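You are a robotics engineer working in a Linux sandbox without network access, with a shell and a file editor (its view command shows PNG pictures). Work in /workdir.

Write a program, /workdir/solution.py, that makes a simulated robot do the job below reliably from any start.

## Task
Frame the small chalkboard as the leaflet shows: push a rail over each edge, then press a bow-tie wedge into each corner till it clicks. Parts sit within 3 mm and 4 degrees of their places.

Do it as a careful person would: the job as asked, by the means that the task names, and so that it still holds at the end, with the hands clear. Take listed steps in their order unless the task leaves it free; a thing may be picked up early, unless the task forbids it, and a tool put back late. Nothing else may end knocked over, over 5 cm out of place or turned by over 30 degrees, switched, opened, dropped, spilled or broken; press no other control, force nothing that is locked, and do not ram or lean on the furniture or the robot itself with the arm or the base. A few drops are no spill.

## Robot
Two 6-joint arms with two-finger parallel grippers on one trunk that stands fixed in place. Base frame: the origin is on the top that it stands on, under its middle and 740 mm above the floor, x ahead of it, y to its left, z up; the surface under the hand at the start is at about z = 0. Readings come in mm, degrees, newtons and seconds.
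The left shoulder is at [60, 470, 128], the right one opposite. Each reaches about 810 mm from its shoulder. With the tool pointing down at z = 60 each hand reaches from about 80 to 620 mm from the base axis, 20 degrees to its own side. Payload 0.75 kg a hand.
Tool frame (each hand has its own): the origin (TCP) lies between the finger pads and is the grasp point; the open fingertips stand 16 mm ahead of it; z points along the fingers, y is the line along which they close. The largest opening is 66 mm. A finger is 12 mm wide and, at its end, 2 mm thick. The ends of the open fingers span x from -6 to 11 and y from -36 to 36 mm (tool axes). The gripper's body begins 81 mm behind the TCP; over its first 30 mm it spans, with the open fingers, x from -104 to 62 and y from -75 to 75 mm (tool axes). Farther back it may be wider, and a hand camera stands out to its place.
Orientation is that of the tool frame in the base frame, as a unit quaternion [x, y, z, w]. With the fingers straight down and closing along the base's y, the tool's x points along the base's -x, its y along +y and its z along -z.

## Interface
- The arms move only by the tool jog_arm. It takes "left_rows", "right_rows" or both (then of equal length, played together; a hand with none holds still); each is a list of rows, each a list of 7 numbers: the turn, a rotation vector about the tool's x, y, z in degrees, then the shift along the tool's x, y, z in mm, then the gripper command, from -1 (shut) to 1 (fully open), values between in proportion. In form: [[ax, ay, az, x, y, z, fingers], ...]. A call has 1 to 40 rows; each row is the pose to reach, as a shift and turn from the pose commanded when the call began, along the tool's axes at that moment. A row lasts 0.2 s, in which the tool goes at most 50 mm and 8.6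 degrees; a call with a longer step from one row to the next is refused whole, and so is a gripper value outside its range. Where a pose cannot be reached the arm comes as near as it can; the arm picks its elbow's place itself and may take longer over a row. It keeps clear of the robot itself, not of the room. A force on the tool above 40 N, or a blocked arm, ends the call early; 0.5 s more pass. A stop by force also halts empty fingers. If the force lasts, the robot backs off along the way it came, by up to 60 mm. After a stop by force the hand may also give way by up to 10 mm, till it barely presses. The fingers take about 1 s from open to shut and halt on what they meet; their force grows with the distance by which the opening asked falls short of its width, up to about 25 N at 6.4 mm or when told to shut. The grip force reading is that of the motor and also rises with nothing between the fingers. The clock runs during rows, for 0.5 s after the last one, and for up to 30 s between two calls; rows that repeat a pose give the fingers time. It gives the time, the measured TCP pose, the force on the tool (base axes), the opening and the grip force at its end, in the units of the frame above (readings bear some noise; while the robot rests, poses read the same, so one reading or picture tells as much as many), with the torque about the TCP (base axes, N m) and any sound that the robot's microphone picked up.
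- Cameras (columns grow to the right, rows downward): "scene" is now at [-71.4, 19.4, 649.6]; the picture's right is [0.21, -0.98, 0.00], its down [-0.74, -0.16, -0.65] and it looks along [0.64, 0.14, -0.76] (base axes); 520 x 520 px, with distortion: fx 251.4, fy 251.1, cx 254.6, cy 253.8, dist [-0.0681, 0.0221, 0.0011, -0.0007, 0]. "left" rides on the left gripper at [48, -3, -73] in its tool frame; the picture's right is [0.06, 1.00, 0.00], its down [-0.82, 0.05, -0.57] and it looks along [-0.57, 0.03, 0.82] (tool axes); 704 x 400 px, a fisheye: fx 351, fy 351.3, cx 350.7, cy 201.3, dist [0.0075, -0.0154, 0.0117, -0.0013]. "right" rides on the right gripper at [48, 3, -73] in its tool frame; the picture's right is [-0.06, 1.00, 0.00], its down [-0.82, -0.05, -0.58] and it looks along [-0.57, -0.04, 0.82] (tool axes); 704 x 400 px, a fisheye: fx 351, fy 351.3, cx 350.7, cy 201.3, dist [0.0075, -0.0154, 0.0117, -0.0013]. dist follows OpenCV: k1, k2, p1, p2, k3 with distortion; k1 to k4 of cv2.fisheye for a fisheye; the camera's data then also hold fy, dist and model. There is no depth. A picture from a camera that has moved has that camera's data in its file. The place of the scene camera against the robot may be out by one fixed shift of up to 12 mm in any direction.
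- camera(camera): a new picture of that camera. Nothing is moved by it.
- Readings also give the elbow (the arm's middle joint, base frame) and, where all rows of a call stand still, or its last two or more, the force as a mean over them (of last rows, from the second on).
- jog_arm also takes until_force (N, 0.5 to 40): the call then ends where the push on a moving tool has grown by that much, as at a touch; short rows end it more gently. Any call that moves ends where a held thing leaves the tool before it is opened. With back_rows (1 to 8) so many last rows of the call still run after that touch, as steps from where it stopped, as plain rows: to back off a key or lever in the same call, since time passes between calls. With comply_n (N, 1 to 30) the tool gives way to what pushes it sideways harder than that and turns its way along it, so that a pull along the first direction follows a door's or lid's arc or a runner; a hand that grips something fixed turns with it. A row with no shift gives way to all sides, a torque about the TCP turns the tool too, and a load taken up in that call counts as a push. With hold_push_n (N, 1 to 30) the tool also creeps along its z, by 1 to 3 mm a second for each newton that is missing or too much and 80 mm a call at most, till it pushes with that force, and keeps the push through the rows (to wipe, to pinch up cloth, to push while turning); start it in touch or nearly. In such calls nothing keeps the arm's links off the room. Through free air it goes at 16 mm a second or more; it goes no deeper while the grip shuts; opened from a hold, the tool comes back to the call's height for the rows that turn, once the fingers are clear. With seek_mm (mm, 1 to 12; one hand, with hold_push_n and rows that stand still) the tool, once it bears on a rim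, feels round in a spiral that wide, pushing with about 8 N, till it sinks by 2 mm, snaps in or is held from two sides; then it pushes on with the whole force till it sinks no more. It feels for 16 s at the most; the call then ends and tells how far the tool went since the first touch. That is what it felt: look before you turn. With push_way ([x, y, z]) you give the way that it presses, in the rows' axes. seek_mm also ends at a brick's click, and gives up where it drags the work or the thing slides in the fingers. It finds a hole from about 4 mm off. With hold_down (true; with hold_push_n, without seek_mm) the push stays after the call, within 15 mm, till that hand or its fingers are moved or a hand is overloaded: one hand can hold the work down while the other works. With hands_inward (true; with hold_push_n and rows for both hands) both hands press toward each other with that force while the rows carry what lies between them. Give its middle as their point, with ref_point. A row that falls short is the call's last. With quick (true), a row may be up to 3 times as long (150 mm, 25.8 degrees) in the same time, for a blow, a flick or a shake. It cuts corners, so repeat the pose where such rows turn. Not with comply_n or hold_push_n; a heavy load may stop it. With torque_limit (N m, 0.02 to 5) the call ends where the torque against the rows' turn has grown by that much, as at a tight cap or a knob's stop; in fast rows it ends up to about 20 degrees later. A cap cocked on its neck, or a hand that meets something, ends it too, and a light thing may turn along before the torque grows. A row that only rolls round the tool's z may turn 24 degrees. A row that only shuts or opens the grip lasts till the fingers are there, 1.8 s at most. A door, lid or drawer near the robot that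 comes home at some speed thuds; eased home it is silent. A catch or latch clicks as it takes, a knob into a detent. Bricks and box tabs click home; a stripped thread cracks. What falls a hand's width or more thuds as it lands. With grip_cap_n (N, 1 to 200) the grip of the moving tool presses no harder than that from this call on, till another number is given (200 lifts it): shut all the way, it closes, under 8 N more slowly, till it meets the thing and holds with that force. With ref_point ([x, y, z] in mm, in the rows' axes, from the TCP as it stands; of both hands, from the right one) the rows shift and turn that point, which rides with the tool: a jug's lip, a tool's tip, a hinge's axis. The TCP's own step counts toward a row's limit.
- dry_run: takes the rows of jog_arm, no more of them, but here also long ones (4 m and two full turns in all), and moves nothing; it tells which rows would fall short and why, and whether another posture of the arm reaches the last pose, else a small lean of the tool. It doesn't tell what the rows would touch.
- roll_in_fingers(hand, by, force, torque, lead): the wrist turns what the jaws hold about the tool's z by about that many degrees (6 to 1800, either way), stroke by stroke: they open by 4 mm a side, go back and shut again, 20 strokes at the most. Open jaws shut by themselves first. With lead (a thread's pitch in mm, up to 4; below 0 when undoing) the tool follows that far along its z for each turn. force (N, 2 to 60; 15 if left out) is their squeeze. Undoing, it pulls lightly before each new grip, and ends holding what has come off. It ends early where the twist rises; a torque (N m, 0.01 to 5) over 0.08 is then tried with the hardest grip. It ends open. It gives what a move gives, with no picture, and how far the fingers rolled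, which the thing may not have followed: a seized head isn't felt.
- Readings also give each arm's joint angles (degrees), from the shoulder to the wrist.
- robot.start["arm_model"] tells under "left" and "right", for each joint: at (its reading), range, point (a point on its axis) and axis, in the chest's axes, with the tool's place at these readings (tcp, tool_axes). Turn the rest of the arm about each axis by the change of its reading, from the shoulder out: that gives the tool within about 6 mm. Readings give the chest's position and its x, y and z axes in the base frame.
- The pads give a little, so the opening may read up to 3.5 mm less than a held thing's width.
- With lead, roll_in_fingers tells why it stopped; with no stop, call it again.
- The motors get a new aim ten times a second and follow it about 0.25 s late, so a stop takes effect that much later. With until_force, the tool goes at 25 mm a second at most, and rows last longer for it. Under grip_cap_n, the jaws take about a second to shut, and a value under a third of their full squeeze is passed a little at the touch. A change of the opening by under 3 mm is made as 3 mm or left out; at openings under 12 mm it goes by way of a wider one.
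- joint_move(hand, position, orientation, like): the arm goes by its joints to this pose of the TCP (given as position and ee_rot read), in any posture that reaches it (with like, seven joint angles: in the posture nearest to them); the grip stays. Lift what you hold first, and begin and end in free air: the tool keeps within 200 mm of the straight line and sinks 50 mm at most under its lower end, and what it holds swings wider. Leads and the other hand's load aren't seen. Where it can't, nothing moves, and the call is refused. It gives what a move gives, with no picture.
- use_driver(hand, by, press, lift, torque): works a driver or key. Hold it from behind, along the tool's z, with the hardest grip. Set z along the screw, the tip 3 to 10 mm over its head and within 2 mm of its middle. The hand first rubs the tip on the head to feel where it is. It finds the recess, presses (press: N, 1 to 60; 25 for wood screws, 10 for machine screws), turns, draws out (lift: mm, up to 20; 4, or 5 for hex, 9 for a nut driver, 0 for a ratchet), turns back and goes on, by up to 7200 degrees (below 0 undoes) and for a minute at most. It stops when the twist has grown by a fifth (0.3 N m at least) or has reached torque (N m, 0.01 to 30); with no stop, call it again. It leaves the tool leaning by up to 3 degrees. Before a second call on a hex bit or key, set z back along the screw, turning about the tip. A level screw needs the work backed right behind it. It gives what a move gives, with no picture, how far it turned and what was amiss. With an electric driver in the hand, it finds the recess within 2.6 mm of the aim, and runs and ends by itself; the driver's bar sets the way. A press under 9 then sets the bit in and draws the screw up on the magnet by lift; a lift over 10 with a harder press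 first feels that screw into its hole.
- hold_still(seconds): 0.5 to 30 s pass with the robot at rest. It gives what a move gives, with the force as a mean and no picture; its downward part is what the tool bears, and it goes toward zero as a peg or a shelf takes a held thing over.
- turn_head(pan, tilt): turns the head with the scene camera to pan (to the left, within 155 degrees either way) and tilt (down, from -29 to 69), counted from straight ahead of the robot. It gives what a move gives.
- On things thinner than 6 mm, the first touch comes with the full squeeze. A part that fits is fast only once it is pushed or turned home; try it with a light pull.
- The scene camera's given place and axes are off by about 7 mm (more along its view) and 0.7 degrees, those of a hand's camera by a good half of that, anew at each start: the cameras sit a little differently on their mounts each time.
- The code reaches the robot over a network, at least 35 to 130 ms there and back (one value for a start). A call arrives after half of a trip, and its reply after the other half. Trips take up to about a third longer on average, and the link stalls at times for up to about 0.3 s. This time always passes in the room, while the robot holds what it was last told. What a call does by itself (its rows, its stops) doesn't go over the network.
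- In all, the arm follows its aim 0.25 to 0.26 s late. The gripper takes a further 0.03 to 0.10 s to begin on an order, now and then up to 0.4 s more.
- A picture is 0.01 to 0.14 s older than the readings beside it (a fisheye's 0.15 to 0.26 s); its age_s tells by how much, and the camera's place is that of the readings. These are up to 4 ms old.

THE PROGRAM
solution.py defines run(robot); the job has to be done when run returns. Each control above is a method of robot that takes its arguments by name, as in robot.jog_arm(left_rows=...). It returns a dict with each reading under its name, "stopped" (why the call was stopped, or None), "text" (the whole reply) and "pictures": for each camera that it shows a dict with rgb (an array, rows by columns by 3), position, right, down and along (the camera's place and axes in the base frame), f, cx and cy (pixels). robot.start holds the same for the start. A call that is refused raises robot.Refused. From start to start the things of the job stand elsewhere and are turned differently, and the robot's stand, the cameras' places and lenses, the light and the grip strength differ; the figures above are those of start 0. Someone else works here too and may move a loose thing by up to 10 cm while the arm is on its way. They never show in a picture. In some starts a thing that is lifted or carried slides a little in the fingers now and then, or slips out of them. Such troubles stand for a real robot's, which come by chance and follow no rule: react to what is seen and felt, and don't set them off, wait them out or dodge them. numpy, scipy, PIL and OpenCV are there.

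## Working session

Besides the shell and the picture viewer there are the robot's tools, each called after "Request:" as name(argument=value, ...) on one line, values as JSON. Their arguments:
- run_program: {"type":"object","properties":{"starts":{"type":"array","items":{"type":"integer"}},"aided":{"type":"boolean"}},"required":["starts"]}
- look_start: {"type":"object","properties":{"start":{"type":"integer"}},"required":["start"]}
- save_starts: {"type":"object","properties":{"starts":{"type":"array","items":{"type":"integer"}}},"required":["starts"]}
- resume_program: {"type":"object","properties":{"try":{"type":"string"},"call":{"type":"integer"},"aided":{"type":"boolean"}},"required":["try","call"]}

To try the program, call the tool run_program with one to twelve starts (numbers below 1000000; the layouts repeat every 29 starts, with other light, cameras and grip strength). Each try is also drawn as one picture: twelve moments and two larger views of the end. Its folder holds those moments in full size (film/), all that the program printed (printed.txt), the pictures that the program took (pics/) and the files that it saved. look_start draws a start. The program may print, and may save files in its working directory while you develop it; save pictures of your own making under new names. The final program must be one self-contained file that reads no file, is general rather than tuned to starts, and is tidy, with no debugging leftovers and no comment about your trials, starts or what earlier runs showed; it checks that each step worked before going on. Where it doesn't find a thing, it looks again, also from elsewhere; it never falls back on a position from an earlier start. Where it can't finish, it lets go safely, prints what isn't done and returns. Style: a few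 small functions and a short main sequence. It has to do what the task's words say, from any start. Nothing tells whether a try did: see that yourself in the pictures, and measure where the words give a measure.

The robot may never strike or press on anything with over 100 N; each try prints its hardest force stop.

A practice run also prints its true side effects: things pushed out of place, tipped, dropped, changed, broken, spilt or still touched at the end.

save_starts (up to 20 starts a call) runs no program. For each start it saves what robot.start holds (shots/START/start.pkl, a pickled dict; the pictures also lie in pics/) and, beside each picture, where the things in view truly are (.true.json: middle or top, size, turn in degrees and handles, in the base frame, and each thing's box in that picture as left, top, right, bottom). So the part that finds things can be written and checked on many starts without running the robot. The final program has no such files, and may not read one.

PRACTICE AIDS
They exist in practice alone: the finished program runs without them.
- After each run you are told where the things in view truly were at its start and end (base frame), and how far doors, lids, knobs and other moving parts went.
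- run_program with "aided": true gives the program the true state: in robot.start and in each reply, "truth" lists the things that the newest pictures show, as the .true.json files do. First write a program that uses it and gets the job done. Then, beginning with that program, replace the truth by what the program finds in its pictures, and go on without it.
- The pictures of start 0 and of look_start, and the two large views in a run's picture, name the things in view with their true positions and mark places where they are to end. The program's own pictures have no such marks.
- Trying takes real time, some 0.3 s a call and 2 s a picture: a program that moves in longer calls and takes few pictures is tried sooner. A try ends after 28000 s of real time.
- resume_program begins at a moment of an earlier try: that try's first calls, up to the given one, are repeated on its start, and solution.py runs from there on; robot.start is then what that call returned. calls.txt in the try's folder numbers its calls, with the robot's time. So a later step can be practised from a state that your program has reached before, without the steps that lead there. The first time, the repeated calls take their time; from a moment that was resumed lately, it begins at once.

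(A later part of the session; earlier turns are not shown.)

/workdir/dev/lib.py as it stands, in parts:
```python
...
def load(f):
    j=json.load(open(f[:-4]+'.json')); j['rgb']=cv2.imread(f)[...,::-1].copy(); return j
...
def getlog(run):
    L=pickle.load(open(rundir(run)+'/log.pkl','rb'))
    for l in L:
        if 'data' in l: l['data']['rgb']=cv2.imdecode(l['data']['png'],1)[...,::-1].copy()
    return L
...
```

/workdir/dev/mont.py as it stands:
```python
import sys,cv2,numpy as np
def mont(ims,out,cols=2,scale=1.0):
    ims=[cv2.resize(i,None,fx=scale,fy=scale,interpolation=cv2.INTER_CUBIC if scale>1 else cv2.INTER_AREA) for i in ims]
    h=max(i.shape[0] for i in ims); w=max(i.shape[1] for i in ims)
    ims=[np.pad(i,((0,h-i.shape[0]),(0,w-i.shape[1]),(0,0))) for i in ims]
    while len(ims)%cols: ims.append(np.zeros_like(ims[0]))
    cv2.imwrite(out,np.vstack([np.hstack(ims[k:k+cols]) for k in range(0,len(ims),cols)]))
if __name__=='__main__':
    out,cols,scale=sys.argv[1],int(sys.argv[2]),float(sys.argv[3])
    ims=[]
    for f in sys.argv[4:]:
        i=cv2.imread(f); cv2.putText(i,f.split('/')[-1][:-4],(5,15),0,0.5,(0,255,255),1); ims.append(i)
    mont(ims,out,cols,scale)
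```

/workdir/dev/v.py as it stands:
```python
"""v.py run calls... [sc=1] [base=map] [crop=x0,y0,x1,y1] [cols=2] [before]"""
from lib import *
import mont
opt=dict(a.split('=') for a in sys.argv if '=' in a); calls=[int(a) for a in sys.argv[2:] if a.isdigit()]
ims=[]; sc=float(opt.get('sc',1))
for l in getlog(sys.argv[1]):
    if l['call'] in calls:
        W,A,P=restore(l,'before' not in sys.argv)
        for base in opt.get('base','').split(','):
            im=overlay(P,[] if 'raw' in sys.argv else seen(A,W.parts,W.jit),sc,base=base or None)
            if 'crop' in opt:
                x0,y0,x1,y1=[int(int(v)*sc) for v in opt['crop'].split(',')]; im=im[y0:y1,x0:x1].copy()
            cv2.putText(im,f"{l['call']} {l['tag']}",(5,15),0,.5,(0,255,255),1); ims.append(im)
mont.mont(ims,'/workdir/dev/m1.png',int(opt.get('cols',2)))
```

Request:
run_program(starts=[17,18,19,20,22,23,24,25,27,44])

```text
start 17: the program ran to its end; ended at 1150 s after 649 calls; force stops 0; side effects: none; picture: runs/055_start17/film.png
truly, at the start (base frame, mm): grooved frame rail middle [327.0, 376.0, 11.0], turned 177.0 degrees; grooved frame rail middle [307.0, -3.0, 11.0], turned -173.0 degrees; grooved frame rail middle [338.0, -107.0, 11.0], turned -16.0 degrees; grooved frame rail middle [336.0, 318.0, 11.0], turned -180.0 degrees; bow-tie wedge middle [179.0, 159.0, 7.0], turned 72.0 degrees; bow-tie wedge middle [322.0, 446.0, 7.0], turned -35.0 degrees; bow-tie wedge middle [530.0, -89.0, 7.0], turned 88.0 degrees; bow-tie wedge middle [345.0, -277.0, 7.0], turned -168.0 degrees; small lettered chalkboard middle [360.0, 125.0, 8.0], turned -90.0 degrees; pumpkin rib middle [365.0, -349.0, 67.0], turned 90.0 degrees; pumpkin rib middle [300.0, -349.0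, 67.0], turned 90.0 degrees; pumpkin rib middle [430.0, -349.0, 67.0], turned 90.0 degrees; frame leaflet middle [598.0, 184.0, 133.0], turned -93.0 degrees
truly, at the end (base frame, mm): grooved frame rail middle [365.0, 222.0, 11.0], turned 179.0 degrees; grooved frame rail middle [272.0, 131.0, 11.0], turned -91.0 degrees; grooved frame rail middle [363.0, 37.0, 11.0], turned -1.0 degrees; grooved frame rail middle [456.0, 128.0, 11.0], turned 89.0 degrees; bow-tie wedge middle [453.0, 38.0, 20.0], turned 179.0 degrees; bow-tie wedge middle [272.0, 41.0, 20.0], turned -91.0 degrees; bow-tie wedge middle [455.0, 218.0, 20.0], turned 89.0 degrees; bow-tie wedge middle [275.0, 221.0, 20.0], turned -1.0 degrees; pumpkin rib middle [300.0, -349.0, 67.0], turned 90.0 degrees; pumpkin rib middle [365.0, -349.0, 67.0], turned 90.0 degrees; pumpkin rib middle [430.0, -349.0, 67.0], turned 90.0 degrees; slotted oak stand middle [365.0, -535.0, 64.0], turned -90.0 degrees; lantern roof middle [285.0, 672.0, 34.0], turned -88.0 degrees; carrying ring middle [150.0, 730.0, 24.0], turned -60.0 degrees; grooved corner post middle [310.0, 800.0, 70.0], turned 0.0 degrees; grooved corner post middle [380.0, 800.0, 70.0], turned 90.0 degrees
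The chalkboard is framed.
cpu 34.581695621 calls 649 pics 102

start 18: the program ran to its end; ended at 1069 s after 588 calls; force stops 0; side effects: none; picture: runs/055_start18/film.png
truly, at the start (base frame, mm): grooved frame rail middle [348.0, 401.0, 11.0], turned -172.0 degrees; grooved frame rail middle [297.0, -24.0, 11.0], turned -4.0 degrees; grooved frame rail middle [351.0, -112.0, 11.0], turned 4.0 degrees; grooved frame rail middle [279.0, 274.0, 11.0], turned 173.0 degrees; bow-tie wedge middle [331.0, 474.0, 7.0], turned 83.0 degrees; bow-tie wedge middle [451.0, 492.0, 7.0], turned -87.0 degrees; bow-tie wedge middle [290.0, -221.0, 7.0], turned -119.0 degrees; bow-tie wedge middle [228.0, 60.0, 7.0], turned 65.0 degrees; small lettered chalkboard middle [360.0, 125.0, 8.0], turned -90.0 degrees; pumpkin rib middle [300.0, -349.0, 67.0], turned 90.0 degrees; pumpkin rib middle [365.0, -349.0, 67.0], turned 90.0 degrees; frame leaflet middle [591.0, 212.0, 133.0], turned -93.0 degrees; pumpkin rib middle [430.0, -349.0, 67.0], turned 90.0 degrees
truly, at the end (base frame, mm): grooved frame rail middle [361.0, 220.0, 11.0], turned -180.0 degrees; grooved frame rail middle [361.0, 36.0, 11.0], turned 0.0 degrees; grooved frame rail middle [269.0, 127.0, 11.0], turned -90.0 degrees; grooved frame rail middle [453.0, 128.0, 11.0], turned 90.0 degrees; bow-tie wedge middle [271.0, 37.0, 20.0], turned -90.0 degrees; bow-tie wedge middle [451.0, 38.0, 20.0], turned -180.0 degrees; bow-tie wedge middle [271.0, 217.0, 20.0], turned 1.0 degrees; bow-tie wedge middle [451.0, 218.0, 20.0], turned 90.0 degrees; pumpkin rib middle [300.0, -349.0, 67.0], turned 90.0 degrees; pumpkin rib middle [365.0, -349.0, 67.0], turned 90.0 degrees;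 pumpkin rib middle [430.0, -349.0, 67.0], turned 90.0 degrees; slotted oak stand middle [365.0, -535.0, 64.0], turned -90.0 degrees; lantern roof middle [285.0, 672.0, 34.0], turned -88.0 degrees; carrying ring middle [150.0, 730.0, 24.0], turned -60.0 degrees; grooved corner post middle [310.0, 800.0, 70.0], turned 0.0 degrees; grooved corner post middle [380.0, 800.0, 70.0], turned 90.0 degrees
The chalkboard is framed.
cpu 34.56335033 calls 588 pics 90

start 19: the program ran to its end; ended at 1181 s after 663 calls; force stops 0; side effects: none; picture: runs/055_start19/film.png
truly, at the start (base frame, mm): grooved frame rail middle [221.0, 284.0, 11.0], turned -172.0 degrees; grooved frame rail middle [177.0, -63.0, 11.0], turned -1.0 degrees; grooved frame rail middle [164.0, -160.0, 11.0], turned 0.0 degrees; grooved frame rail middle [112.0, 125.0, 11.0], turned 96.0 degrees; bow-tie wedge middle [337.0, 492.0, 7.0], turned -53.0 degrees; bow-tie wedge middle [379.0, 246.0, 7.0], turned 124.0 degrees; bow-tie wedge middle [372.0, -216.0, 7.0], turned 61.0 degrees; bow-tie wedge middle [241.0, -250.0, 7.0], turned 128.0 degrees; pumpkin leaflet middle [519.0, -535.0, 133.0], turned -90.0 degrees; pumpkin rib middle [330.0, -349.0, 67.0], turned 90.0 degrees; pumpkin rib middle [265.0, -349.0, 67.0], turned 90.0 degrees; slotted oak stand middle [265.0, -535.0, 64.0], turned -90.0 degrees; pumpkin rib middle [200.0, -349.0, 67.0], turned 90.0 degrees; frame leaflet middle [518.0, 96.0, 133.0], turned -90.0 degrees; small lettered chalkboard middle [260.0, 125.0, 8.0], turned -90.0 degrees; mug middle [535.0, 685.0, 48.0], turned 60.0 degrees
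truly, at the end (base frame, mm): grooved frame rail middle [260.0, 215.0, 11.0], turned -180.0 degrees; grooved frame rail middle [353.0, 124.0, 11.0], turned 91.0 degrees; grooved frame rail middle [262.0, 31.0, 11.0], turned 1.0 degrees; grooved frame rail middle [168.0, 122.0, 11.0], turned -89.0 degrees; bow-tie wedge middle [171.0, 32.0, 20.0], turned 91.0 degrees; bow-tie wedge middle [352.0, 34.0, 20.0], turned 0.0 degrees; bow-tie wedge middle [350.0, 214.0, 20.0], turned 90.0 degrees; bow-tie wedge middle [170.0, 213.0, 20.0], turned 1.0 degrees; pumpkin rib middle [265.0, -349.0, 67.0], turned 90.0 degrees; pumpkin rib middle [200.0, -349.0, 67.0], turned 90.0 degrees; pumpkin rib middle [330.0, -349.0, 67.0], turned 90.0 degrees; slotted oak stand middle [265.0, -535.0, 64.0], turned -90.0 degrees; lantern roof middle [185.0, 672.0, 34.0], turned -88.0 degrees; pumpkin leaflet middle [519.0, -535.0, 133.0], turned -90.0 degrees; grooved corner post middle [280.0, 800.0, 70.0], turned 90.0 degrees; grooved corner post middle [210.0, 800.0, 70.0], turned 0.0 degrees
The chalkboard is framed.
cpu 36.200466989 calls 663 pics 102

start 20: the program ran to its end; ended at 1153 s after 654 calls; force stops 0; side effects: none; picture: runs/055_start20/film.png
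truly, at the start (base frame, mm): grooved frame rail middle [314.0, 424.0, 11.0], turned -179.0 degrees; grooved frame rail middle [274.0, 14.0, 11.0], turned -18.0 degrees; grooved frame rail middle [318.0, -90.0, 11.0], turned -5.0 degrees; grooved frame rail middle [264.0, 347.0, 11.0], turned -177.0 degrees; bow-tie wedge middle [279.0, 507.0, 7.0], turned 110.0 degrees; bow-tie wedge middle [426.0, 504.0, 7.0], turned 34.0 degrees; bow-tie wedge middle [488.0, -126.0, 7.0], turned 65.0 degrees; bow-tie wedge middle [203.0, -174.0, 7.0], turned -20.0 degrees; small lettered chalkboard middle [310.0, 175.0, 8.0], turned -90.0 degrees; frame leaflet middle [544.0, 127.0, 133.0], turned -91.0 degrees; pumpkin rib middle [315.0, -299.0, 67.0], turned 90.0 degrees; pumpkin rib middle [250.0, -299.0, 67.0], turned 90.0 degrees; pumpkin rib middle [380.0, -299.0, 67.0], turned 90.0 degrees; lantern roof middle [235.0, 722.0, 34.0], turned -88.0 degrees
truly, at the end (base frame, mm): grooved frame rail middle [309.0, 268.0, 11.0], turned -179.0 degrees; grooved frame rail middle [218.0, 175.0, 11.0], turned -90.0 degrees; grooved frame rail middle [311.0, 84.0, 11.0], turned 0.0 degrees; grooved frame rail middle [402.0, 177.0, 11.0], turned 90.0 degrees; bow-tie wedge middle [220.0, 85.0, 20.0], turned -90.0 degrees; bow-tie wedge middle [401.0, 86.0, 20.0], turned 0.0 degrees; bow-tie wedge middle [400.0, 267.0, 20.0], turned 90.0 degrees; bow-tie wedge middle [220.0, 265.0, 20.0], turned 180.0 degrees; pumpkin rib middle [250.0, -299.0, 67.0], turned 90.0 degrees; pumpkin rib middle [315.0, -299.0, 67.0], turned 90.0 degrees; pumpkin rib middle [380.0, -299.0, 67.0], turned 90.0 degrees; slotted oak stand middle [315.0, -485.0, 64.0], turned -90.0 degrees; lantern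 roof middle [235.0, 722.0, 34.0], turned -88.0 degrees; pumpkin leaflet middle [572.0, -491.0, 133.0], turned -91.0 degrees; small lettered chalkboard middle [310.0, 175.0, 8.0], turned -90.0 degrees; grooved corner post middle [260.0, 850.0, 70.0], turned 0.0 degrees
The chalkboard is framed.
cpu 35.190818033 calls 654 pics 91

start 22: the program ran to its end; ended at 1129 s after 614 calls; force stops 0; side effects: none; picture: runs/055_start22/film.png
truly, at the start (base frame, mm): grooved frame rail middle [381.0, 467.0, 11.0], turned -164.0 degrees; grooved frame rail middle [308.0, 56.0, 11.0], turned -169.0 degrees; grooved frame rail middle [291.0, -66.0, 11.0], turned 179.0 degrees; grooved frame rail middle [394.0, 615.0, 11.0], turned -24.0 degrees; bow-tie wedge middle [415.0, 338.0, 7.0], turned -175.0 degrees; bow-tie wedge middle [347.0, 360.0, 7.0], turned 85.0 degrees; bow-tie wedge middle [227.0, -185.0, 7.0], turned 80.0 degrees; bow-tie wedge middle [466.0, 70.0, 7.0], turned 72.0 degrees; slotted oak stand middle [365.0, -435.0, 64.0], turned -90.0 degrees; pumpkin leaflet middle [619.0, -435.0, 133.0], turned -90.0 degrees; pumpkin rib middle [365.0, -249.0, 67.0], turned 90.0 degrees; pumpkin rib middle [430.0, -249.0, 67.0], turned 90.0 degrees; pumpkin rib middle [300.0, -249.0, 67.0], turned 90.0 degrees; small lettered chalkboard middle [360.0, 225.0, 8.0], turned -90.0 degrees; frame leaflet middle [619.0, 225.0, 133.0], turned -90.0 degrees; lantern roof middle [285.0, 772.0, 34.0], turned -88.0 degrees
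truly, at the end (base frame, mm): grooved frame rail middle [452.0, 225.0, 11.0], turned 90.0 degrees; grooved frame rail middle [359.0, 134.0, 11.0], turned 0.0 degrees; grooved frame rail middle [268.0, 226.0, 11.0], turned -90.0 degrees; grooved frame rail middle [360.0, 318.0, 11.0], turned 180.0 degrees; bow-tie wedge middle [449.0, 135.0, 20.0], turned 0.0 degrees; bow-tie wedge middle [269.0, 136.0, 20.0], turned -90.0 degrees; bow-tie wedge middle [270.0, 316.0, 20.0], turned 180.0 degrees; bow-tie wedge middle [450.0, 315.0, 20.0], turned 90.0 degrees; pumpkin rib middle [300.0, -249.0, 67.0], turned 90.0 degrees; pumpkin rib middle [365.0, -249.0, 67.0], turned 90.0 degrees; slotted oak stand middle [365.0, -435.0, 64.0], turned -90.0 degrees; pumpkin rib middle [430.0, -249.0, 67.0], turned 90.0 degrees; small lettered chalkboard middle [359.0, 226.0, 8.0], turned -90.0 degrees; lantern roof middle [285.0, 772.0, 34.0], turned -88.0 degrees; pumpkin leaflet middle [619.0, -435.0, 133.0], turned -90.0 degrees
The chalkboard is framed.
cpu 37.184230851 calls 614 pics 88

start 23: the program ran to its end; ended at 1299 s after 747 calls; force stops 0; side effects: none; picture: runs/055_start23/film.png
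truly, at the start (base frame, mm): grooved frame rail middle [294.0, 386.0, 11.0], turned -168.0 degrees; grooved frame rail middle [372.0, -59.0, 11.0], turned -3.0 degrees; grooved frame rail middle [448.0, -156.0, 11.0], turned 160.0 degrees; grooved frame rail middle [269.0, 272.0, 11.0], turned -173.0 degrees; bow-tie wedge middle [426.0, 279.0, 7.0], turned -64.0 degrees; bow-tie wedge middle [367.0, 479.0, 7.0], turned 166.0 degrees; bow-tie wedge middle [383.0, 7.0, 7.0], turned -19.0 degrees; bow-tie wedge middle [213.0, -226.0, 7.0], turned -63.0 degrees; small lettered chalkboard middle [360.0, 125.0, 8.0], turned -90.0 degrees; frame leaflet middle [593.0, 238.0, 133.0], turned -93.0 degrees; pumpkin rib middle [365.0, -349.0, 67.0], turned 90.0 degrees; pumpkin rib middle [300.0, -349.0, 67.0], turned 90.0 degrees; pumpkin rib middle [430.0, -349.0, 67.0], turned 90.0 degrees
truly, at the end (base frame, mm): grooved frame rail middle [364.0, 217.0, 11.0], turned -180.0 degrees; grooved frame rail middle [455.0, 125.0, 11.0], turned 89.0 degrees; grooved frame rail middle [363.0, 33.0, 11.0], turned 0.0 degrees; grooved frame rail middle [271.0, 125.0, 11.0], turned -90.0 degrees; bow-tie wedge middle [453.0, 35.0, 20.0], turned 0.0 degrees; bow-tie wedge middle [272.0, 35.0, 20.0], turned 90.0 degrees; bow-tie wedge middle [454.0, 215.0, 20.0], turned 90.0 degrees; bow-tie wedge middle [274.0, 215.0, 20.0], turned 0.0 degrees; pumpkin rib middle [300.0, -349.0, 67.0], turned 90.0 degrees; pumpkin rib middle [365.0, -349.0, 67.0], turned 90.0 degrees; pumpkin rib middle [430.0, -349.0, 67.0], turned 90.0 degrees; slotted oak stand middle [365.0, -535.0, 64.0], turned -90.0 degrees; lantern roof middle [285.0, 672.0, 34.0], turned -88.0 degrees; carrying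 ring middle [150.0, 730.0, 24.0], turned -60.0 degrees; grooved corner post middle [310.0, 800.0, 70.0], turned 0.0 degrees; grooved corner post middle [380.0, 800.0, 70.0], turned 90.0 degrees
The chalkboard is framed.
cpu 38.211992375 calls 747 pics 114

start 24: the program ran to its end; ended at 1519 s after 836 calls; force stops 0; side effects: none; picture: runs/055_start24/film.png
truly, at the start (base frame, mm): grooved frame rail middle [402.0, 408.0, 11.0], turned 3.0 degrees; grooved frame rail middle [347.0, -66.0, 11.0], turned 6.0 degrees; grooved frame rail middle [360.0, -130.0, 11.0], turned 0.0 degrees; grooved frame rail middle [305.0, 270.0, 11.0], turned -169.0 degrees; bow-tie wedge middle [181.0, 399.0, 7.0], turned -176.0 degrees; bow-tie wedge middle [504.0, 503.0, 7.0], turned 61.0 degrees; bow-tie wedge middle [241.0, -198.0, 7.0], turned 63.0 degrees; bow-tie wedge middle [203.0, 44.0, 7.0], turned 145.0 degrees; small lettered chalkboard middle [360.0, 125.0, 8.0], turned -90.0 degrees; frame leaflet middle [598.0, 68.0, 133.0], turned -95.0 degrees; pumpkin rib middle [300.0, -349.0, 67.0], turned 90.0 degrees; pumpkin rib middle [365.0, -349.0, 67.0], turned 90.0 degrees; pumpkin rib middle [430.0, -349.0, 67.0], turned 90.0 degrees
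truly, at the end (base frame, mm): grooved frame rail middle [361.0, 218.0, 11.0], turned -179.0 degrees; grooved frame rail middle [454.0, 127.0, 11.0], turned 90.0 degrees; grooved frame rail middle [362.0, 34.0, 11.0], turned 1.0 degrees; grooved frame rail middle [270.0, 125.0, 11.0], turned -90.0 degrees; bow-tie wedge middle [272.0, 35.0, 20.0], turned 90.0 degrees; bow-tie wedge middle [452.0, 36.0, 20.0], turned 0.0 degrees; bow-tie wedge middle [271.0, 215.0, 20.0], turned -179.0 degrees; bow-tie wedge middle [451.0, 217.0, 20.0], turned 90.0 degrees; pumpkin rib middle [300.0, -349.0, 67.0], turned 90.0 degrees; pumpkin rib middle [365.0, -349.0, 67.0], turned 90.0 degrees; pumpkin rib middle [430.0, -349.0, 67.0], turned 90.0 degrees; slotted oak stand middle [365.0, -535.0, 64.0], turned -90.0 degrees; lantern roof middle [285.0, 672.0, 34.0], turned -88.0 degrees; carrying ring middle [150.0, 730.0, 24.0], turned -60.0 degrees; grooved corner post middle [310.0, 800.0, 70.0], turned 0.0 degrees; grooved corner post middle [380.0, 800.0, 70.0], turned 90.0 degrees
The chalkboard is framed.
cpu 44.026024056 calls 836 pics 123

start 25: the program ran to its end; ended at 1331 s after 729 calls; force stops 0; side effects: none; picture: runs/055_start25/film.png
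truly, at the start (base frame, mm): grooved frame rail middle [369.0, 396.0, 11.0], turned -170.0 degrees; grooved frame rail middle [312.0, -82.0, 11.0], turned 168.0 degrees; grooved frame rail middle [421.0, -188.0, 11.0], turned -167.0 degrees; grooved frame rail middle [377.0, 299.0, 11.0], turned 172.0 degrees; bow-tie wedge middle [365.0, 487.0, 7.0], turned 109.0 degrees; bow-tie wedge middle [540.0, 483.0, 7.0], turned 111.0 degrees; bow-tie wedge middle [243.0, 23.0, 7.0], turned 166.0 degrees; bow-tie wedge middle [237.0, 82.0, 7.0], turned 102.0 degrees; pumpkin rib middle [365.0, -349.0, 67.0], turned 90.0 degrees; pumpkin rib middle [430.0, -349.0, 67.0], turned 90.0 degrees; slotted oak stand middle [365.0, -535.0, 64.0], turned -90.0 degrees; pumpkin rib middle [300.0, -349.0, 67.0], turned 90.0 degrees; pumpkin leaflet middle [619.0, -535.0, 133.0], turned -90.0 degrees; lantern roof middle [285.0, 672.0, 34.0], turned -88.0 degrees; grooved corner post middle [380.0, 800.0, 70.0], turned 90.0 degrees; grooved corner post middle [310.0, 800.0, 70.0], turned 0.0 degrees
truly, at the end (base frame, mm): grooved frame rail middle [361.0, 218.0, 11.0], turned 179.0 degrees; grooved frame rail middle [358.0, 34.0, 11.0], turned -1.0 degrees; grooved frame rail middle [267.0, 127.0, 11.0], turned -91.0 degrees; grooved frame rail middle [451.0, 124.0, 11.0], turned 89.0 degrees; bow-tie wedge middle [268.0, 37.0, 20.0], turned -91.0 degrees; bow-tie wedge middle [448.0, 34.0, 20.0], turned -1.0 degrees; bow-tie wedge middle [451.0, 214.0, 20.0], turned -91.0 degrees; bow-tie wedge middle [271.0, 217.0, 20.0], turned -1.0 degrees; pumpkin rib middle [300.0, -349.0, 67.0], turned 90.0 degrees; pumpkin rib middle [365.0, -349.0, 67.0], turned 90.0 degrees; pumpkin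 rib middle [430.0, -349.0, 67.0], turned 90.0 degrees; slotted oak stand middle [365.0, -535.0, 64.0], turned -90.0 degrees; lantern roof middle [285.0, 672.0, 34.0], turned -88.0 degrees; carrying ring middle [150.0, 730.0, 24.0], turned -60.0 degrees; grooved corner post middle [310.0, 800.0, 70.0], turned 0.0 degrees; grooved corner post middle [380.0, 800.0, 70.0], turned 90.0 degrees
The chalkboard is framed.
cpu 34.640473331 calls 729 pics 95

start 27: the program ran to its end; ended at 3155 s after 1525 calls; force stops 6, the hardest at 41 N; side effects: none; picture: runs/055_start27/film.png
truly, at the start (base frame, mm): grooved frame rail middle [313.0, 454.0, 11.0], turned 170.0 degrees; grooved frame rail middle [225.0, -17.0, 11.0], turned 10.0 degrees; grooved frame rail middle [425.0, -160.0, 11.0], turned 4.0 degrees; grooved frame rail middle [370.0, 354.0, 11.0], turned -173.0 degrees; bow-tie wedge middle [395.0, 529.0, 7.0], turned -3.0 degrees; bow-tie wedge middle [349.0, 272.0, 7.0], turned -153.0 degrees; bow-tie wedge middle [568.0, -222.0, 7.0], turned 13.0 degrees; bow-tie wedge middle [405.0, -45.0, 7.0], turned 141.0 degrees; small lettered chalkboard middle [360.0, 125.0, 8.0], turned -90.0 degrees; pumpkin rib middle [300.0, -349.0, 67.0], turned 90.0 degrees; pumpkin rib middle [365.0, -349.0, 67.0], turned 90.0 degrees; frame leaflet middle [616.0, 110.0, 133.0], turned -91.0 degrees; pumpkin rib middle [430.0, -349.0, 67.0], turned 90.0 degrees
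truly, at the end (base frame, mm): grooved frame rail middle [370.0, 216.0, 11.0], turned 179.0 degrees; grooved frame rail middle [271.0, 127.0, 11.0], turned -91.0 degrees; grooved frame rail middle [361.0, 31.0, 11.0], turned -2.0 degrees; grooved frame rail middle [457.0, 120.0, 11.0], turned 87.0 degrees; bow-tie wedge middle [271.0, 37.0, 20.0], turned -91.0 degrees; bow-tie wedge middle [451.0, 30.0, 20.0], turned -2.0 degrees; bow-tie wedge middle [568.0, -222.0, 7.0], turned 13.0 degrees; bow-tie wedge middle [194.0, -8.0, 7.0], turned -106.0 degrees; pumpkin rib middle [300.0, -349.0, 67.0], turned 90.0 degrees; pumpkin rib middle [365.0, -349.0, 67.0], turned 90.0 degrees; pumpkin rib middle [430.0, -349.0, 67.0], turned 90.0 degrees; slotted oak stand middle [365.0, -535.0, 64.0], turned -90.0 degrees; lantern roof middle [285.0, 672.0, 34.0], turned -88.0 degrees; carrying ring middle [150.0, 730.0, 24.0], turned -60.0 degrees; grooved corner post middle [310.0, 800.0, 70.0], turned 0.0 degrees; grooved corner post middle [380.0, 800.0, 70.0], turned 90.0 degrees
Gave up: a fallen part could not be laid flat. Not done: press in wedge 3, press in wedge 4
cpu 89.201177497 calls 1525 pics 191

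start 44: the program ran to its end; ended at 222 s after 152 calls; force stops 0; side effects: none; picture: runs/055_start44/film.png
truly, at the start (base frame, mm): grooved frame rail middle [292.0, 434.0, 11.0], turned 0.0 degrees; grooved frame rail middle [133.0, 138.0, 11.0], turned 79.0 degrees; grooved frame rail middle [185.0, -77.0, 11.0], turned -27.0 degrees; grooved frame rail middle [276.0, 352.0, 11.0], turned 170.0 degrees; bow-tie wedge middle [367.0, 559.0, 7.0], turned 114.0 degrees; bow-tie wedge middle [197.0, 512.0, 7.0], turned -101.0 degrees; bow-tie wedge middle [460.0, -121.0, 7.0], turned 63.0 degrees; bow-tie wedge middle [374.0, 22.0, 7.0], turned 145.0 degrees; small lettered chalkboard middle [310.0, 175.0, 8.0], turned -90.0 degrees; frame leaflet middle [542.0, 194.0, 133.0], turned -92.0 degrees; pumpkin rib middle [315.0, -299.0, 67.0], turned 90.0 degrees; pumpkin rib middle [250.0, -299.0, 67.0], turned 90.0 degrees; pumpkin rib middle [380.0, -299.0, 67.0], turned 90.0 degrees
truly, at the end (base frame, mm): grooved frame rail middle [292.0, 434.0, 11.0], turned 0.0 degrees; grooved frame rail middle [219.0, 175.0, 11.0], turned -90.0 degrees; grooved frame rail middle [185.0, -77.0, 11.0], turned -27.0 degrees; grooved frame rail middle [276.0, 352.0, 11.0], turned 170.0 degrees; bow-tie wedge middle [367.0, 559.0, 7.0], turned 114.0 degrees; bow-tie wedge middle [197.0, 512.0, 7.0], turned -101.0 degrees; bow-tie wedge middle [460.0, -121.0, 7.0], turned 63.0 degrees; bow-tie wedge middle [375.0, 21.0, 7.0], turned 145.0 degrees; small lettered chalkboard middle [312.0, 175.0, 8.0], turned -90.0 degrees; frame leaflet middle [542.0, 194.0, 133.0], turned -92.0 degrees; pumpkin rib middle [315.0, -299.0, 67.0], turned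 90.0 degrees; pumpkin rib middle [380.0, -299.0, 67.0], turned 90.0 degrees; pumpkin rib middle [250.0, -299.0, 67.0], turned 90.0 degrees
Gave up: the left arm did not get where it was to go. Not done: push on rail 2, push on rail 3, push on rail 4, press in wedge 1, press in wedge 2, press in wedge 3, press in wedge 4
cpu 11.365269514 calls 152 pics 20
```

```bash
cd /workdir; python dev/sum.py 55
```

```text
== 055_start17 The chalkboard is framed. | cpu 34.581695621 calls 649 pics 102
  24 r270: ste | 82 r0: R ste | 145 r90: det ste | 198 r180: ste 
  241 w270: (-1.4 -2.7) ste (-0.0 0.2) slid2 (0.0 0.2) sink4.4 snapF17 
  333 w0: (-0.9 -2.2) ste (-0.9 -1.4) ste (-0.0 -0.9) (-0.1 -1.0) sink3.6 snapF10 
  443 w90: (-1.4 0.1) det R slid2 (-1.6 0.0) sink4.1ss snapF11 
  534 w180: (-1.9 -1.6) ste (-1.0 0.0) det R slid3 (-1.1 0.0) sink4.4s snapF18
== 055_start18 The chalkboard is framed. | cpu 34.56335033 calls 588 pics 90
  24 r270: det slid2 R slid4 ste | 115 r0: ste | 181 r90: det ste | 224 r180: ste 
  271 w270: (-0.4 0.0) slid2 slid4 (-0.5 0.0) sink3.0s snapF21 
  334 w0: (-1.6 -1.4) ste (-0.2 -0.0) [367 look a part is not where it was] 
  369 w0: (-0.3 -0.0) (-0.3 -0.1) sink3.5 snapF21 
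  429 w90: (-1.2 -0.1) slid3 slid2 (-1.2 -0.1) sink2.5s snapF8 
  497 w180: (-0.9 -0.4) det R slid2 slid2 (-0.8 -0.4) sink3.9s snapF16
== 055_start19 The chalkboard is framed. | cpu 36.200466989 calls 663 pics 102
  24 r270: ste | 74 r0: R ste | 132 r90: det slid3 ste | 207 r180: ste 
  265 w270: (-2.6 0.8) ste (-0.9 -1.0) ste (-0.2 0.3) slid3 (-0.2 0.3) sink2.8s snapF19 
  376 w0: (-0.0 0.3) slid3 (0.5 0.2) sink1.8 snapF14 
  451 w90: (-1.9 -1.3) ste (-1.2 0.1) det R slid3 slid2 (-1.1 0.2) sink1.9 snapF19 
  566 w180: (-1.0 -0.4) det R slid2 slid2 (-0.9 -0.5) sink1.5s snapF14
== 055_start20 The chalkboard is framed. | cpu 35.190818033 calls 654 pics 91
  24 r270: ste | 71 r0: R ste | 130 r90: det ste | 180 r180: ste 
  225 w270: (0.4 -1.4) ste (-0.0 -0.6) slid2 (-0.2 -0.6) sink0.6ss (-1.2 0.3) sink0.8sss (-1.4 -0.0) sink2.3 snapF14 
  374 w0: (-0.7 -1.3) ste (-0.0 -0.1) (0.0 -0.1) sink1.9 snapF12 
  481 w90: (-0.5 -0.3) det R slid3 (-0.3 -0.3) sink2.5 snapF17 
  566 w180: (-1.3 -1.9) ste (-0.1 -0.4) slid4 slid3 (-0.2 -0.4) sink3.2 snapF12
== 055_start22 The chalkboard is framed. | cpu 37.184230851 calls 614 pics 88
  24 r270: ste | 68 r0: det [97 look a part is not where it was] | 98 r0: slid4 ste | 145 r90: ste | 190 r180: det slid2 det slid2 det ste 
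  272 w270: (-0.1 -1.4) ste (0.3 -0.5) slid3 (0.1 -0.4) sink2.2 snapF19 
  357 w0: (0.2 -0.6) slid2 slid3 (0.2 -0.5) sink5.5 snapF18 
  421 w90: (-0.5 -0.3) slid2 slid4 (-0.4 -0.3) sink2.2 snapF17 
  487 w180: (-0.8 -0.1) det R slid2 (-0.5 -0.1) sink-4.1 slid3 (-0.6 0.1) sink2.2s snapF10
== 055_start23 The chalkboard is framed. | cpu 38.211992375 calls 747 pics 114
  24 r270: ste | 67 r0: det R ste | 151 r90: det R det ste | 231 r180: det slid2 #270 stopped in row 7 (left hand): the force on the tool changed ; ste 
  299 w270: (0.2 -1.6) ste (0.2 0.4) slid2 (0.4 0.4) sink3.3 snapF19 
  383 w0: (-0.5 -1.3) ste (-0.0 0.3) (0.0 0.4) sink2.2s snapF28 
  473 w90: (-3.8 3.1) ste (-7.1 7.0) ste (0.2 0.3) slid2 (0.2 0.3) sink2.2ss snapF19 
  584 w180: (-1.2 2.2) ste (0.1 0.5) det R slid3 slid3 (0.0 0.4) sink0.8ssss slid-2 (-0.1 0.3) sink1.9 snapF11
== 055_start24 The chalkboard is framed. | cpu 44.026024056 calls 836 pics 123
  24 r270: ste | 72 r0: R ste | 142 r90: det R ste | 213 r180: ste 
  265 w270: (-1.5 -1.3) ste (-1.0 -1.5) ste (-0.0 -1.2) ste (-0.7 0.2) slid2 (-0.6 0.2) sink4.6 snapF22 
  413 w0: (-0.5 -0.8) slid2 (-0.5 -0.8) sink-0.6sss (-1.1 -2.2) [454 insert the rails do not meet in a corner] loc 
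  476 w0: (-1.1 -2.1) ste (-0.2 -0.5) (-0.2 -0.5) sink-1.1s (-0.1 -0.5) sink-1.0ss (-0.1 -0.7) sink4.0 snapF12 
  609 w90: (-0.0 -1.0) ste (0.3 -0.5) (0.2 -0.5) sink-0.0sss (-0.2 -1.1) sink2.8 snapF16 
  724 w180: (-1.3 -1.2) ste (-0.7 0.7) det R slid2 (-0.7 0.7) sink3.2s snapF11
== 055_start25 The chalkboard is framed. | cpu 34.640473331 calls 729 pics 95
  24 r270: det slid3 det slid3 R ste | 127 r0: R ste | 188 r90: ste | 241 r180: ste 
  284 w270: (0.1 -0.9) (0.1 -0.8) sink3.8 snapF20 
  355 w0: (-1.8 -0.2) ste (-1.0 0.1) (-1.1 0.1) sink2.0 snapF11 
  439 w90: (-0.3 0.5) slid2 (-0.3 0.5) sink-2.8 (-0.8 0.4) sink2.4s snapF23 
  543 w180: (-3.0 1.7) ste (-1.4 -0.4) slid3 (-1.4 -0.5) sink-1.4sss (-1.6 -0.6) sink-2.1ss (-1.8 -0.2) sink-2.0ss (-1.8 -0.4) sink1.8s snapF10
== 055_start27 Gave up: a fallen part could not be laid flat. Not done: press in wedge 3, press in wedge 4 | cpu 89.201177497 calls 1525 pics 191
  24 r270: slid3 ste | 68 r0: R ste | 134 r90: slid2 ste | 184 r180: det slid2 slid2 ste 
  259 w270: (-1.1 -1.0) ste (-0.6 -0.5) slid3 #305 stopped in row 24 (left hand): the held thing left the tool;; [305 carry a part slipped out of the fingers] loc lay loc 
  343 w270: (-0.8 -0.5) (-0.8 -0.6) sink2.1 snapF16 
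  406 w0: (0.2 1.3) ste (-0.2 0.8) (-0.2 0.7) sink4.2 snapF15 
  478 w90: (-0.6 -0.9) slid3 (-0.6 -0.9) sink #510 stopped in row 5 (left hand): the held thing left the tool; ; [510 sink a part slipped out of the fingers] loc lay loc 
  549 w90: (-0.6 -0.8) (-0.5 -0.8) sink2.3 #619 stopped in row 3 (left hand): the force on the tool passed i; #657 stopped in row 3 (left hand): the force on the tool passed i; [659 fit_wedge a wedge did not click] loc lay loc 
  698 w90: (-0.8 -0.0) (-0.9 -0.1) sink2.0 #772 stopped in row 3 (left hand): the force on the tool passed i; #809 stopped in row 3 (left hand): the force on the tool passed i; [811 fit_wedge a wedge did not click] loc lay loc 
  851 w90: (-1.2 0.3) (-1.1 0.4) sink2.1 #921 stopped in row 3 (left hand): the force on the tool passed i; #956 stopped in row 3 (left hand): the force on the tool passed i; [958 fit_wedge a wedge did not click] loc lay loc 
  997 w90: (-1.2 0.4) slid2 (-1.2 0.5) sink1.2sss [1047 look a part is not where it was] loc lay loc lay loc lay loc lay loc lay loc lay [1204 recover a fallen part could not be laid flat] loc lay loc lay loc lay loc lay loc lay loc lay [1363 recover a fallen part could not be laid flat] loc lay loc lay loc lay loc lay loc lay loc lay [1523 recover a fallen part could not be laid flat]
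== 055_start44 Gave up: the left arm did not get where it was to go. Not done: push on rail 2, push on rail 3, push on rail 4, press in wedge 1, press in wedge 2, press in wedge 3, press in wedge 4 | cpu 11.365269514 calls 152 pics 20#1 stopped in row 28 (right hand): the arm was blocked; the com; #5 ['right hand out of reach, approached as far as the arm can:; 
  25 r270: #26 ['right hand out of reach, approached as far as the arm can:; #30 ['right hand out of reach, approached as far as the arm can:; #33 ['right hand out of reach, approached as far as the arm can:; ste #52 ['right hand out of reach, approached as far as the arm can:; #54 ['right hand out of reach, approached as far as the arm can:; | 79 r0: #80 ['right hand out of reach, approached as far as the arm can:; det #84 ['right hand out of reach, approached as far as the arm can:; #87 ['right hand out of reach, approached as far as the arm can:; det #91 ['right hand out of reach, approached as far as the arm can:; #94 ['right hand out of reach, approached as far as the arm can:; #96 ['left hand out of reach, approached as far as the arm can: ; #103 ['left hand out of reach, approached as far as the arm can: ; slid3 #105 ['left hand out of reach, approached as far as the arm can: ; [105 carry the left arm did not get where it was to go] #106 ['right hand out of reach, approached as far as the arm can:; #107 ['left hand out of reach, approached as far as the arm can: ; #108 ['left hand out of reach, approached as far as the arm can: ; #110 ['left hand out of reach, approached as far as the arm can: ; #111 ['right hand out of reach, approached as far as the arm can:; loc #114 ['left hand out of reach, approached as far as the arm can: ; [114 locate the left arm did not get where it was to go] #115 ['right hand out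 of reach, approached as far as the arm can:; #116 ['left hand out of reach, approached as far as the arm can: ; #117 ['right hand out of reach, approached as far as the arm can:; loc #120 ['left hand out of reach, approached as far as the arm can: ; [120 locate the left arm did not get where it was to go] #121 ['right hand out of reach, approached as far as the arm can:; #122 ['left hand out of reach, approached as far as the arm can: ; #123 ['right hand out of reach, approached as far as the arm can:; loc #126 ['left hand out of reach, approached as far as the arm can: ; [126 locate the left arm did not get where it was to go] #127 ['right hand out of reach, approached as far as the arm can:; #128 ['left hand out of reach, approached as far as the arm can: ; #129 ['right hand out of reach, approached as far as the arm can:; loc #132 ['left hand out of reach, approached as far as the arm can: ; [132 locate the left arm did not get where it was to go] #133 ['right hand out of reach, approached as far as the arm can:; #134 ['left hand out of reach, approached as far as the arm can: ; #135 ['right hand out of reach, approached as far as the arm can:; loc #138 ['left hand out of reach, approached as far as the arm can: ; [138 locate the left arm did not get where it was to go] #139 ['right hand out of reach, approached as far as the arm can:; #140 ['left hand out of reach, approached as far as the arm can: ; #141 ['right hand out of reach, approached as far as the arm can:; loc #144 ['left hand out of reach, approached as far as the arm can: ; [144 locate the left arm did not get where it was to go] #145 ['right hand out of reach, approached as far as the arm can:; #146 ['left hand out of reach, approached as far as the arm can: ; #147 ['right hand out of reach, approached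 as far as the arm can:; loc #150 ['left hand out of reach, approached as far as the arm can: ; [150 locate the left arm did not get where it was to go] #151 ['right hand out of reach, approached as far as the arm can:; #152 ['left hand out of reach, approached as far as the arm can: ;
```

```bash
cd /workdir; head -12 runs/055_start44/trace.txt | cut -c1-700; grep -n '^ 96' runs/055_start44/trace.txt | cut -c1-600 | head -4; python - <<'E'
import pickle,numpy as np
np.set_printoptions(precision=1,suppress=True,linewidth=200)
S=pickle.load(open('/workdir/runs/055_start44/snd.pkl','rb'))
for s in S[:4]: print(s['arm'],s['call'],s['by'],'q0',s['q0'],'a0',s['a0'],'aim',s['aims'][-1],'q',s['q'],s['J'],s['F'])
E
```

```text
  1    # stopped in row 28 (right hand): the arm was blocked; the commanded pose is now the measured one []
  1  . move False z 260.0 miss [ 98.9 337.8  -4.8] [ 0.92 -0.11  0.23] F [-2.8 -4.1 -3.1]
  4  measure True [0.96 0.95] B[309.61 171.16  -0.05] jit 0.00 0.00
  5    #  ['right hand out of reach, approached as far as the arm can: r']
  5  calibrate left
 10    measure True [1. 1.] B[309.71 170.41   0.17] jit 0.01 0.01 [ 1.18 -0.34  0.15  1.58 -2.1  -1.6  -0.04  0.26]
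 13    measure True [1.02 1.02] B[311.31 171.04  -0.18] jit 0.05 0.02 [ 0.69 -0.53  0.36  1.66 -2.18 -2.44 -0.5   0.02]
 16    measure True [1.01 1.  ] B[312.21 170.81  -0.33] jit 0.04 0.03 [ 0.33 -0.54  0.41  1.95 -2.32 -3.1  -0.77  0.08]
 19    measure True [0.96 0.87] B[312.89 170.26  -0.38] jit 0.07 0.03 [ 0.2  -0.24  0.03  2.03 -2.13 -3.3  -0.97  0.24]
 22    measure True [1.01 1.  ] B[313.22 170.65  -0.46] jit 0.10 0.04 [ 0.12 -0.32  0.15  2.   -2.21 -3.45 -1.06  0.11]
 25    measure True [1.01 1.  ] B[313.29 170.56  -0.44] jit 0.06 0.03 [ 0.12 -0.28  0.12  2.   -2.21 -3.45 -1.09  0.14]
 25  SNAP 25
92: 96          #  ['left hand out of reach, approached as far as the arm can: ro']
right 1 move q0 [ 64.5  49.7  13.8   0.1 117.2  64.5] a0 [ 64.5  49.7  13.8   0.1 117.2  64.5] aim [ 26.6 -29.3 111.6  -0.   97.9  26.5] q [ 56.7  41.4  20.4   0.5 117.3  56.7] [56.7, 50.4, 0.0, 2.2, 0.6, 126.5, 56.8] [-2.8 -4.1 -3.1]
left 2 move q0 [ 24.1 -16.1  87.    0.  109.5  24.1] a0 [ 24.1 -16.1  87.    0.  109.5  24.1] aim [ -3.  -30.2 106.4   0.  104.   -3. ] q [ -3.3 -30.3 106.6   0.3 104.   -3.2] [-3.3, -30.3, 0.0, 106.7, 0.3, 104.0, -3.2] [-0.3 -0.7 -0.7]
right 5 move q0 [ 56.7  41.4  20.4   0.5 117.3  56.7] a0 [ 56.7  41.4  20.4   0.5 117.3  56.7] aim [ 26.6 -29.3 111.6   0.   97.9  26.5] q [ 56.7  41.1  21.1   0.5 116.9  56.7] [56.7, 50.4, 0.0, 2.2, 0.6, 126.5, 56.8] [-0.4  1.1 -0.4]
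left 6 open_to q0 [ -3.3 -30.3 106.6   0.3 104.   -3.2] a0 [ -3.1 -30.2 106.5   0.  104.   -3.1] aim [ -3.1 -30.2 106.5   0.  104.   -3.1] q [ -3.3 -30.4 106.7   0.3 103.9  -3.2] [-3.3, -30.3, 0.0, 106.6, 0.3, 104.0, -3.2] [ 0.5 -0.7 -1.1]
```

View /workdir/runs/055_start44/film.png

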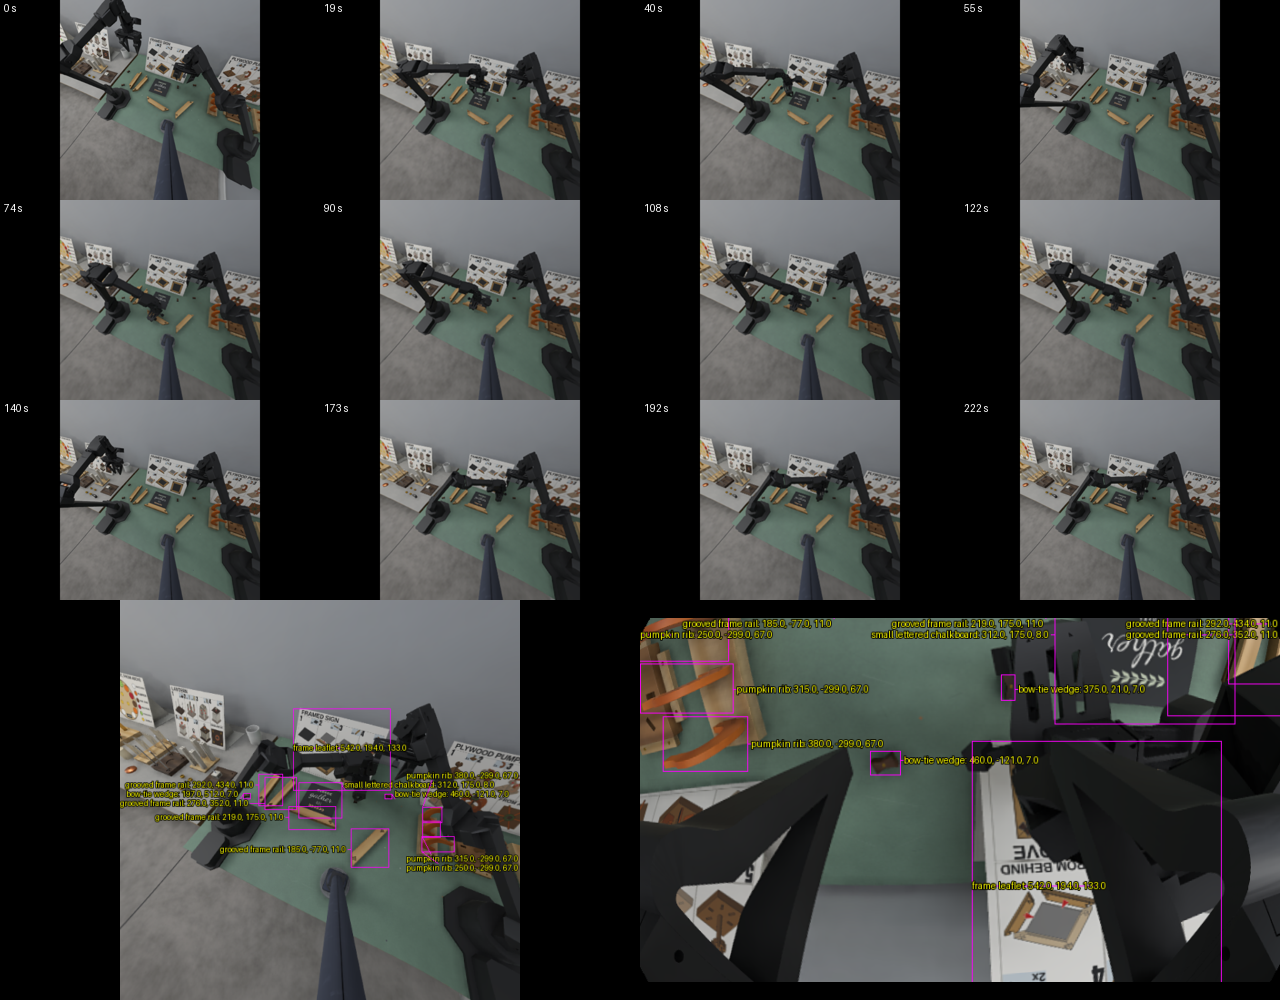

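```bash
cd /workdir; awk '$1>=496 && $1<=700' runs/055_start27/trace.txt | grep -v 'lined up\|measure True\|\. move True' | cut -c1-330
```

```text
497      load [0.94 0.85] [-0.49  0.13  3.43 -0.03 -0.56  0.07] w 26.9
497    insert left 90 [453.8  215.51 135.02]
497      carry left [453.8  215.51 135.02] 22
500        load [0.88 0.84] [-0.7   0.16  1.62 -0.04 -0.3   0.12] w 26.9
500         gaps [-0.01 -0.15 -0.1 ] [-1.16  0.31  0.  ] [-0.6 -0.9  0.4] [-1.08 -1.39 -0.3 ] share 1.00
501      sink left [ 2.52  0.2  25.18] [453.69 214.36  20.6 ]
510          # stopped in row 5 (left hand): the held thing left the tool; the commanded pose is now the measured one []
510        . bow [0.3 -0.1 33.4] F1 [0.4 -0.1 33.2] F2 [-0.0 0.6 30.5] F-0 n 3
510        !! sink Trouble('a part slipped out of the fingers')
510      !! insert Trouble('a part slipped out of the fingers')
510    !! fit_wedge Trouble('a part slipped out of the fingers')
510  let_go right
510  let_go left
512  recover 
512    locate left W[456.74 211.2  134.42]
523     -> ([[-0.68, -0.64, -0.35], [0.73, -0.6, -0.31], [-0.01, -0.47, 0.88]], array([460.08, 215.55,  21.62])) 1.5s
523    lay_flat left W[456.71 211.3  134.43] y-47l1s-28 [460.08 215.55  21.62]
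528      grasp left [460.41 216.2   43.18] y43l0s-1 28
534      set_down left [208.8  -12.    18.68] y-0l-28s-0
536        release left
538    locate left W[197.2  -12.16  89.83]
549     -> ([[-0.01, -1.0, -0.01], [1.0, -0.01, -0.01], [0.01, -0.01, 1.0]], array([194.09, -13.27,   1.08])) 1.6s
549  fit_wedge  90
549    close_corner  90
553         gaps [ 0.61 -1.52  0.09] [0.49 0.12 0.35] [-0.64 -0.79  0.33] [-2.76 -1.66 -0.77] share 1.00
553    survey 
556      board 0.54 [6. 3.] -0.7
556     -> B[364.35 124.68   0.72] R[271.98 121.67 -89.01] R[366.18  32.63   0.89] R[457.02 125.62  90.54] R[ 363.15  217.16 -179.79] W[273.95  32.29 -44.12] W[ 455.84   34.13 -133.66] W[ 573. -226.   60.] W[194.   -13.36  90.4 ] 0.7s
556    fetch  W[194.   -13.36  90.4 ] ([453.66 215.55 135.38] [453.66 215.55 315.38]) 16 (left)
556      easiest <28> W[194.   -13.36  90.4 ] 16 14
558       -> (left [ 0.   4.  21.9]y90l0s0 [453.66 215.55 135.38]) 0.0s
560      look left W[194.   -13.36  90.4 ]
561       -> True 0.2s
561      grasp left [188.23 -13.95  21.9 ] y-179l0s0 28 3
567      load [0.93 0.5 ] [-1.39  0.1   1.47 -0.02 -0.02  0.05] w 26.9
567    insert left 90 [453.66 215.55 135.38]
567      carry left [453.66 215.55 135.38] 22
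569        load [0.86 0.5 ] [-0.06  0.07  0.11  0.01 -0.18  0.  ] w 26.9
569         gaps [ 0.69 -1.92 -0.09] [ 1.8  -0.57  0.67] [-0.49 -0.84  0.11] [-2.33 -2.21 -0.69] share 1.00
570      sink left [ 2.4   0.08 22.09] [453.57 215.53  20.6 ]
583        . bow [0.3 0.1 31.9] F-1 [0.3 0.0 31.8] F2 [-0.1 -0.0 28.5] F0 [0.2 -0.0 27.9] F2 [0.8 -0.4 27.1] F1 [0.2 -0.4 23.3] F0 [0.3 -0.4 23.2] F1 [0.2 -0.4 22.5] F2 [0.2 -0.8 20.5] F1 [0.0 -0.7 18.3] F1 n 10
584       -> 2.32 0.1s
584      release left 13
586    press  90
589      look left W[453.14 215.13 134.89]
590       -> True 0.2s
619        # stopped in row 3 (left hand): the force on the tool passed its limit at 41 N (the readings are from after the stop); the commanded pose is now the measured one []
619      . bow s[2.1 -1.7 31.6] F20 [2.2 -1.7 31.7] F17 s[2.5 -1.7 31.6] F20 [2.5 -1.9 31.5] F24 [2.6 -1.9 31.5] F22 [2.7 -2.0 31.6] F24 [2.7 -1.9 31.7] F25 [2.8 -2.0 31.7] F26 [2.9 -2.0 31.7] F26 [2.9 -2.1 31.7] F30 [3.1 -2.3 31.6] F35 [3.2 -2.0 31.6] F5 n 25
621    press  90
624      look left W[450.59 212.94 136.42]
625       -> True 0.2s
657        # stopped in row 3 (left hand): the force on the tool passed its limit at 40 N (the readings are from after the stop); the commanded pose is now the measured one []
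657      . bow [1.4 -1.4 31.5] F25 [1.5 -1.5 31.5] F21 [1.6 -1.6 31.5] F26 [1.8 -1.4 31.4] F24 [1.8 -1.4 31.3] F29 [1.9 -1.5 31.4] F27 [2.0 -1.5 31.3] F30 [2.1 -1.6 31.3] F33 [2.2 -1.7 31.4] F30 [2.3 -1.8 31.3] F38 [2.2 -2.0 31.6] F36 [2.4 -1.7 31.8] F4 n 28
659    !! fit_wedge Trouble('a wedge did not click')
659  let_go right
659  let_go left
661  recover 
661    locate left W[452.42 212.3  137.1 ]
672     -> ([[-0.71, -0.54, -0.45], [0.7, -0.56, -0.44], [-0.02, -0.63, 0.78]], array([460.  , 216.3 ,  17.77])) 1.5s
672    lay_flat left W[452.4  212.25 137.11] y-44l1s-39 [460.   216.3   17.77]
677      grasp left [459.48 216.27  38.62] y46l0s-1 28
683      set_down left [207.77  -6.36  18.16] y30l-34s0
685        release left
687    locate left W[197.6  -11.89 119.99]
698     -> ([[-0.53, -0.82, 0.24], [0.85, -0.51, 0.14], [0.01, 0.28, 0.96]], array([198.54, -14.  ,   1.9 ])) 1.5s
698  fit_wedge  90
698    close_corner  90
```

```bash
cd /workdir/dev; python - <<'E'
from lib import *
L=getlog('55/27')
print([(l['call'],l['tag']) for l in L if 540<l['call']<1060])
E
python v.py 55/27 561 569 590 625 746 778 raw sc=2 crop=200,90,500,330 cols=3
```

```text
[(542, 'locate'), (545, 'locate'), (549, 'locate'), (553, 'close_corner'), (561, 'look'), (567, 'fetch'), (569, 'carry'), (590, 'look'), (625, 'look'), (665, 'locate'), (668, 'locate'), (672, 'locate'), (691, 'locate'), (694, 'locate'), (698, 'locate'), (702, 'close_corner'), (710, 'look'), (717, 'fetch'), (719, 'carry'), (741, 'look'), (778, 'look'), (817, 'locate'), (820, 'locate'), (824, 'locate'), (844, 'locate'), (847, 'locate'), (851, 'locate'), (855, 'close_corner'), (863, 'look'), (869, 'fetch'), (871, 'carry'), (891, 'look'), (927, 'look'), (964, 'locate'), (967, 'locate'), (971, 'locate'), (990, 'locate'), (993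, 'locate'), (997, 'locate'), (1001, 'close_corner'), (1009, 'look'), (1015, 'fetch'), (1018, 'carry'), (1047, 'look'), (1053, 'locate'), (1056, 'locate')]
```

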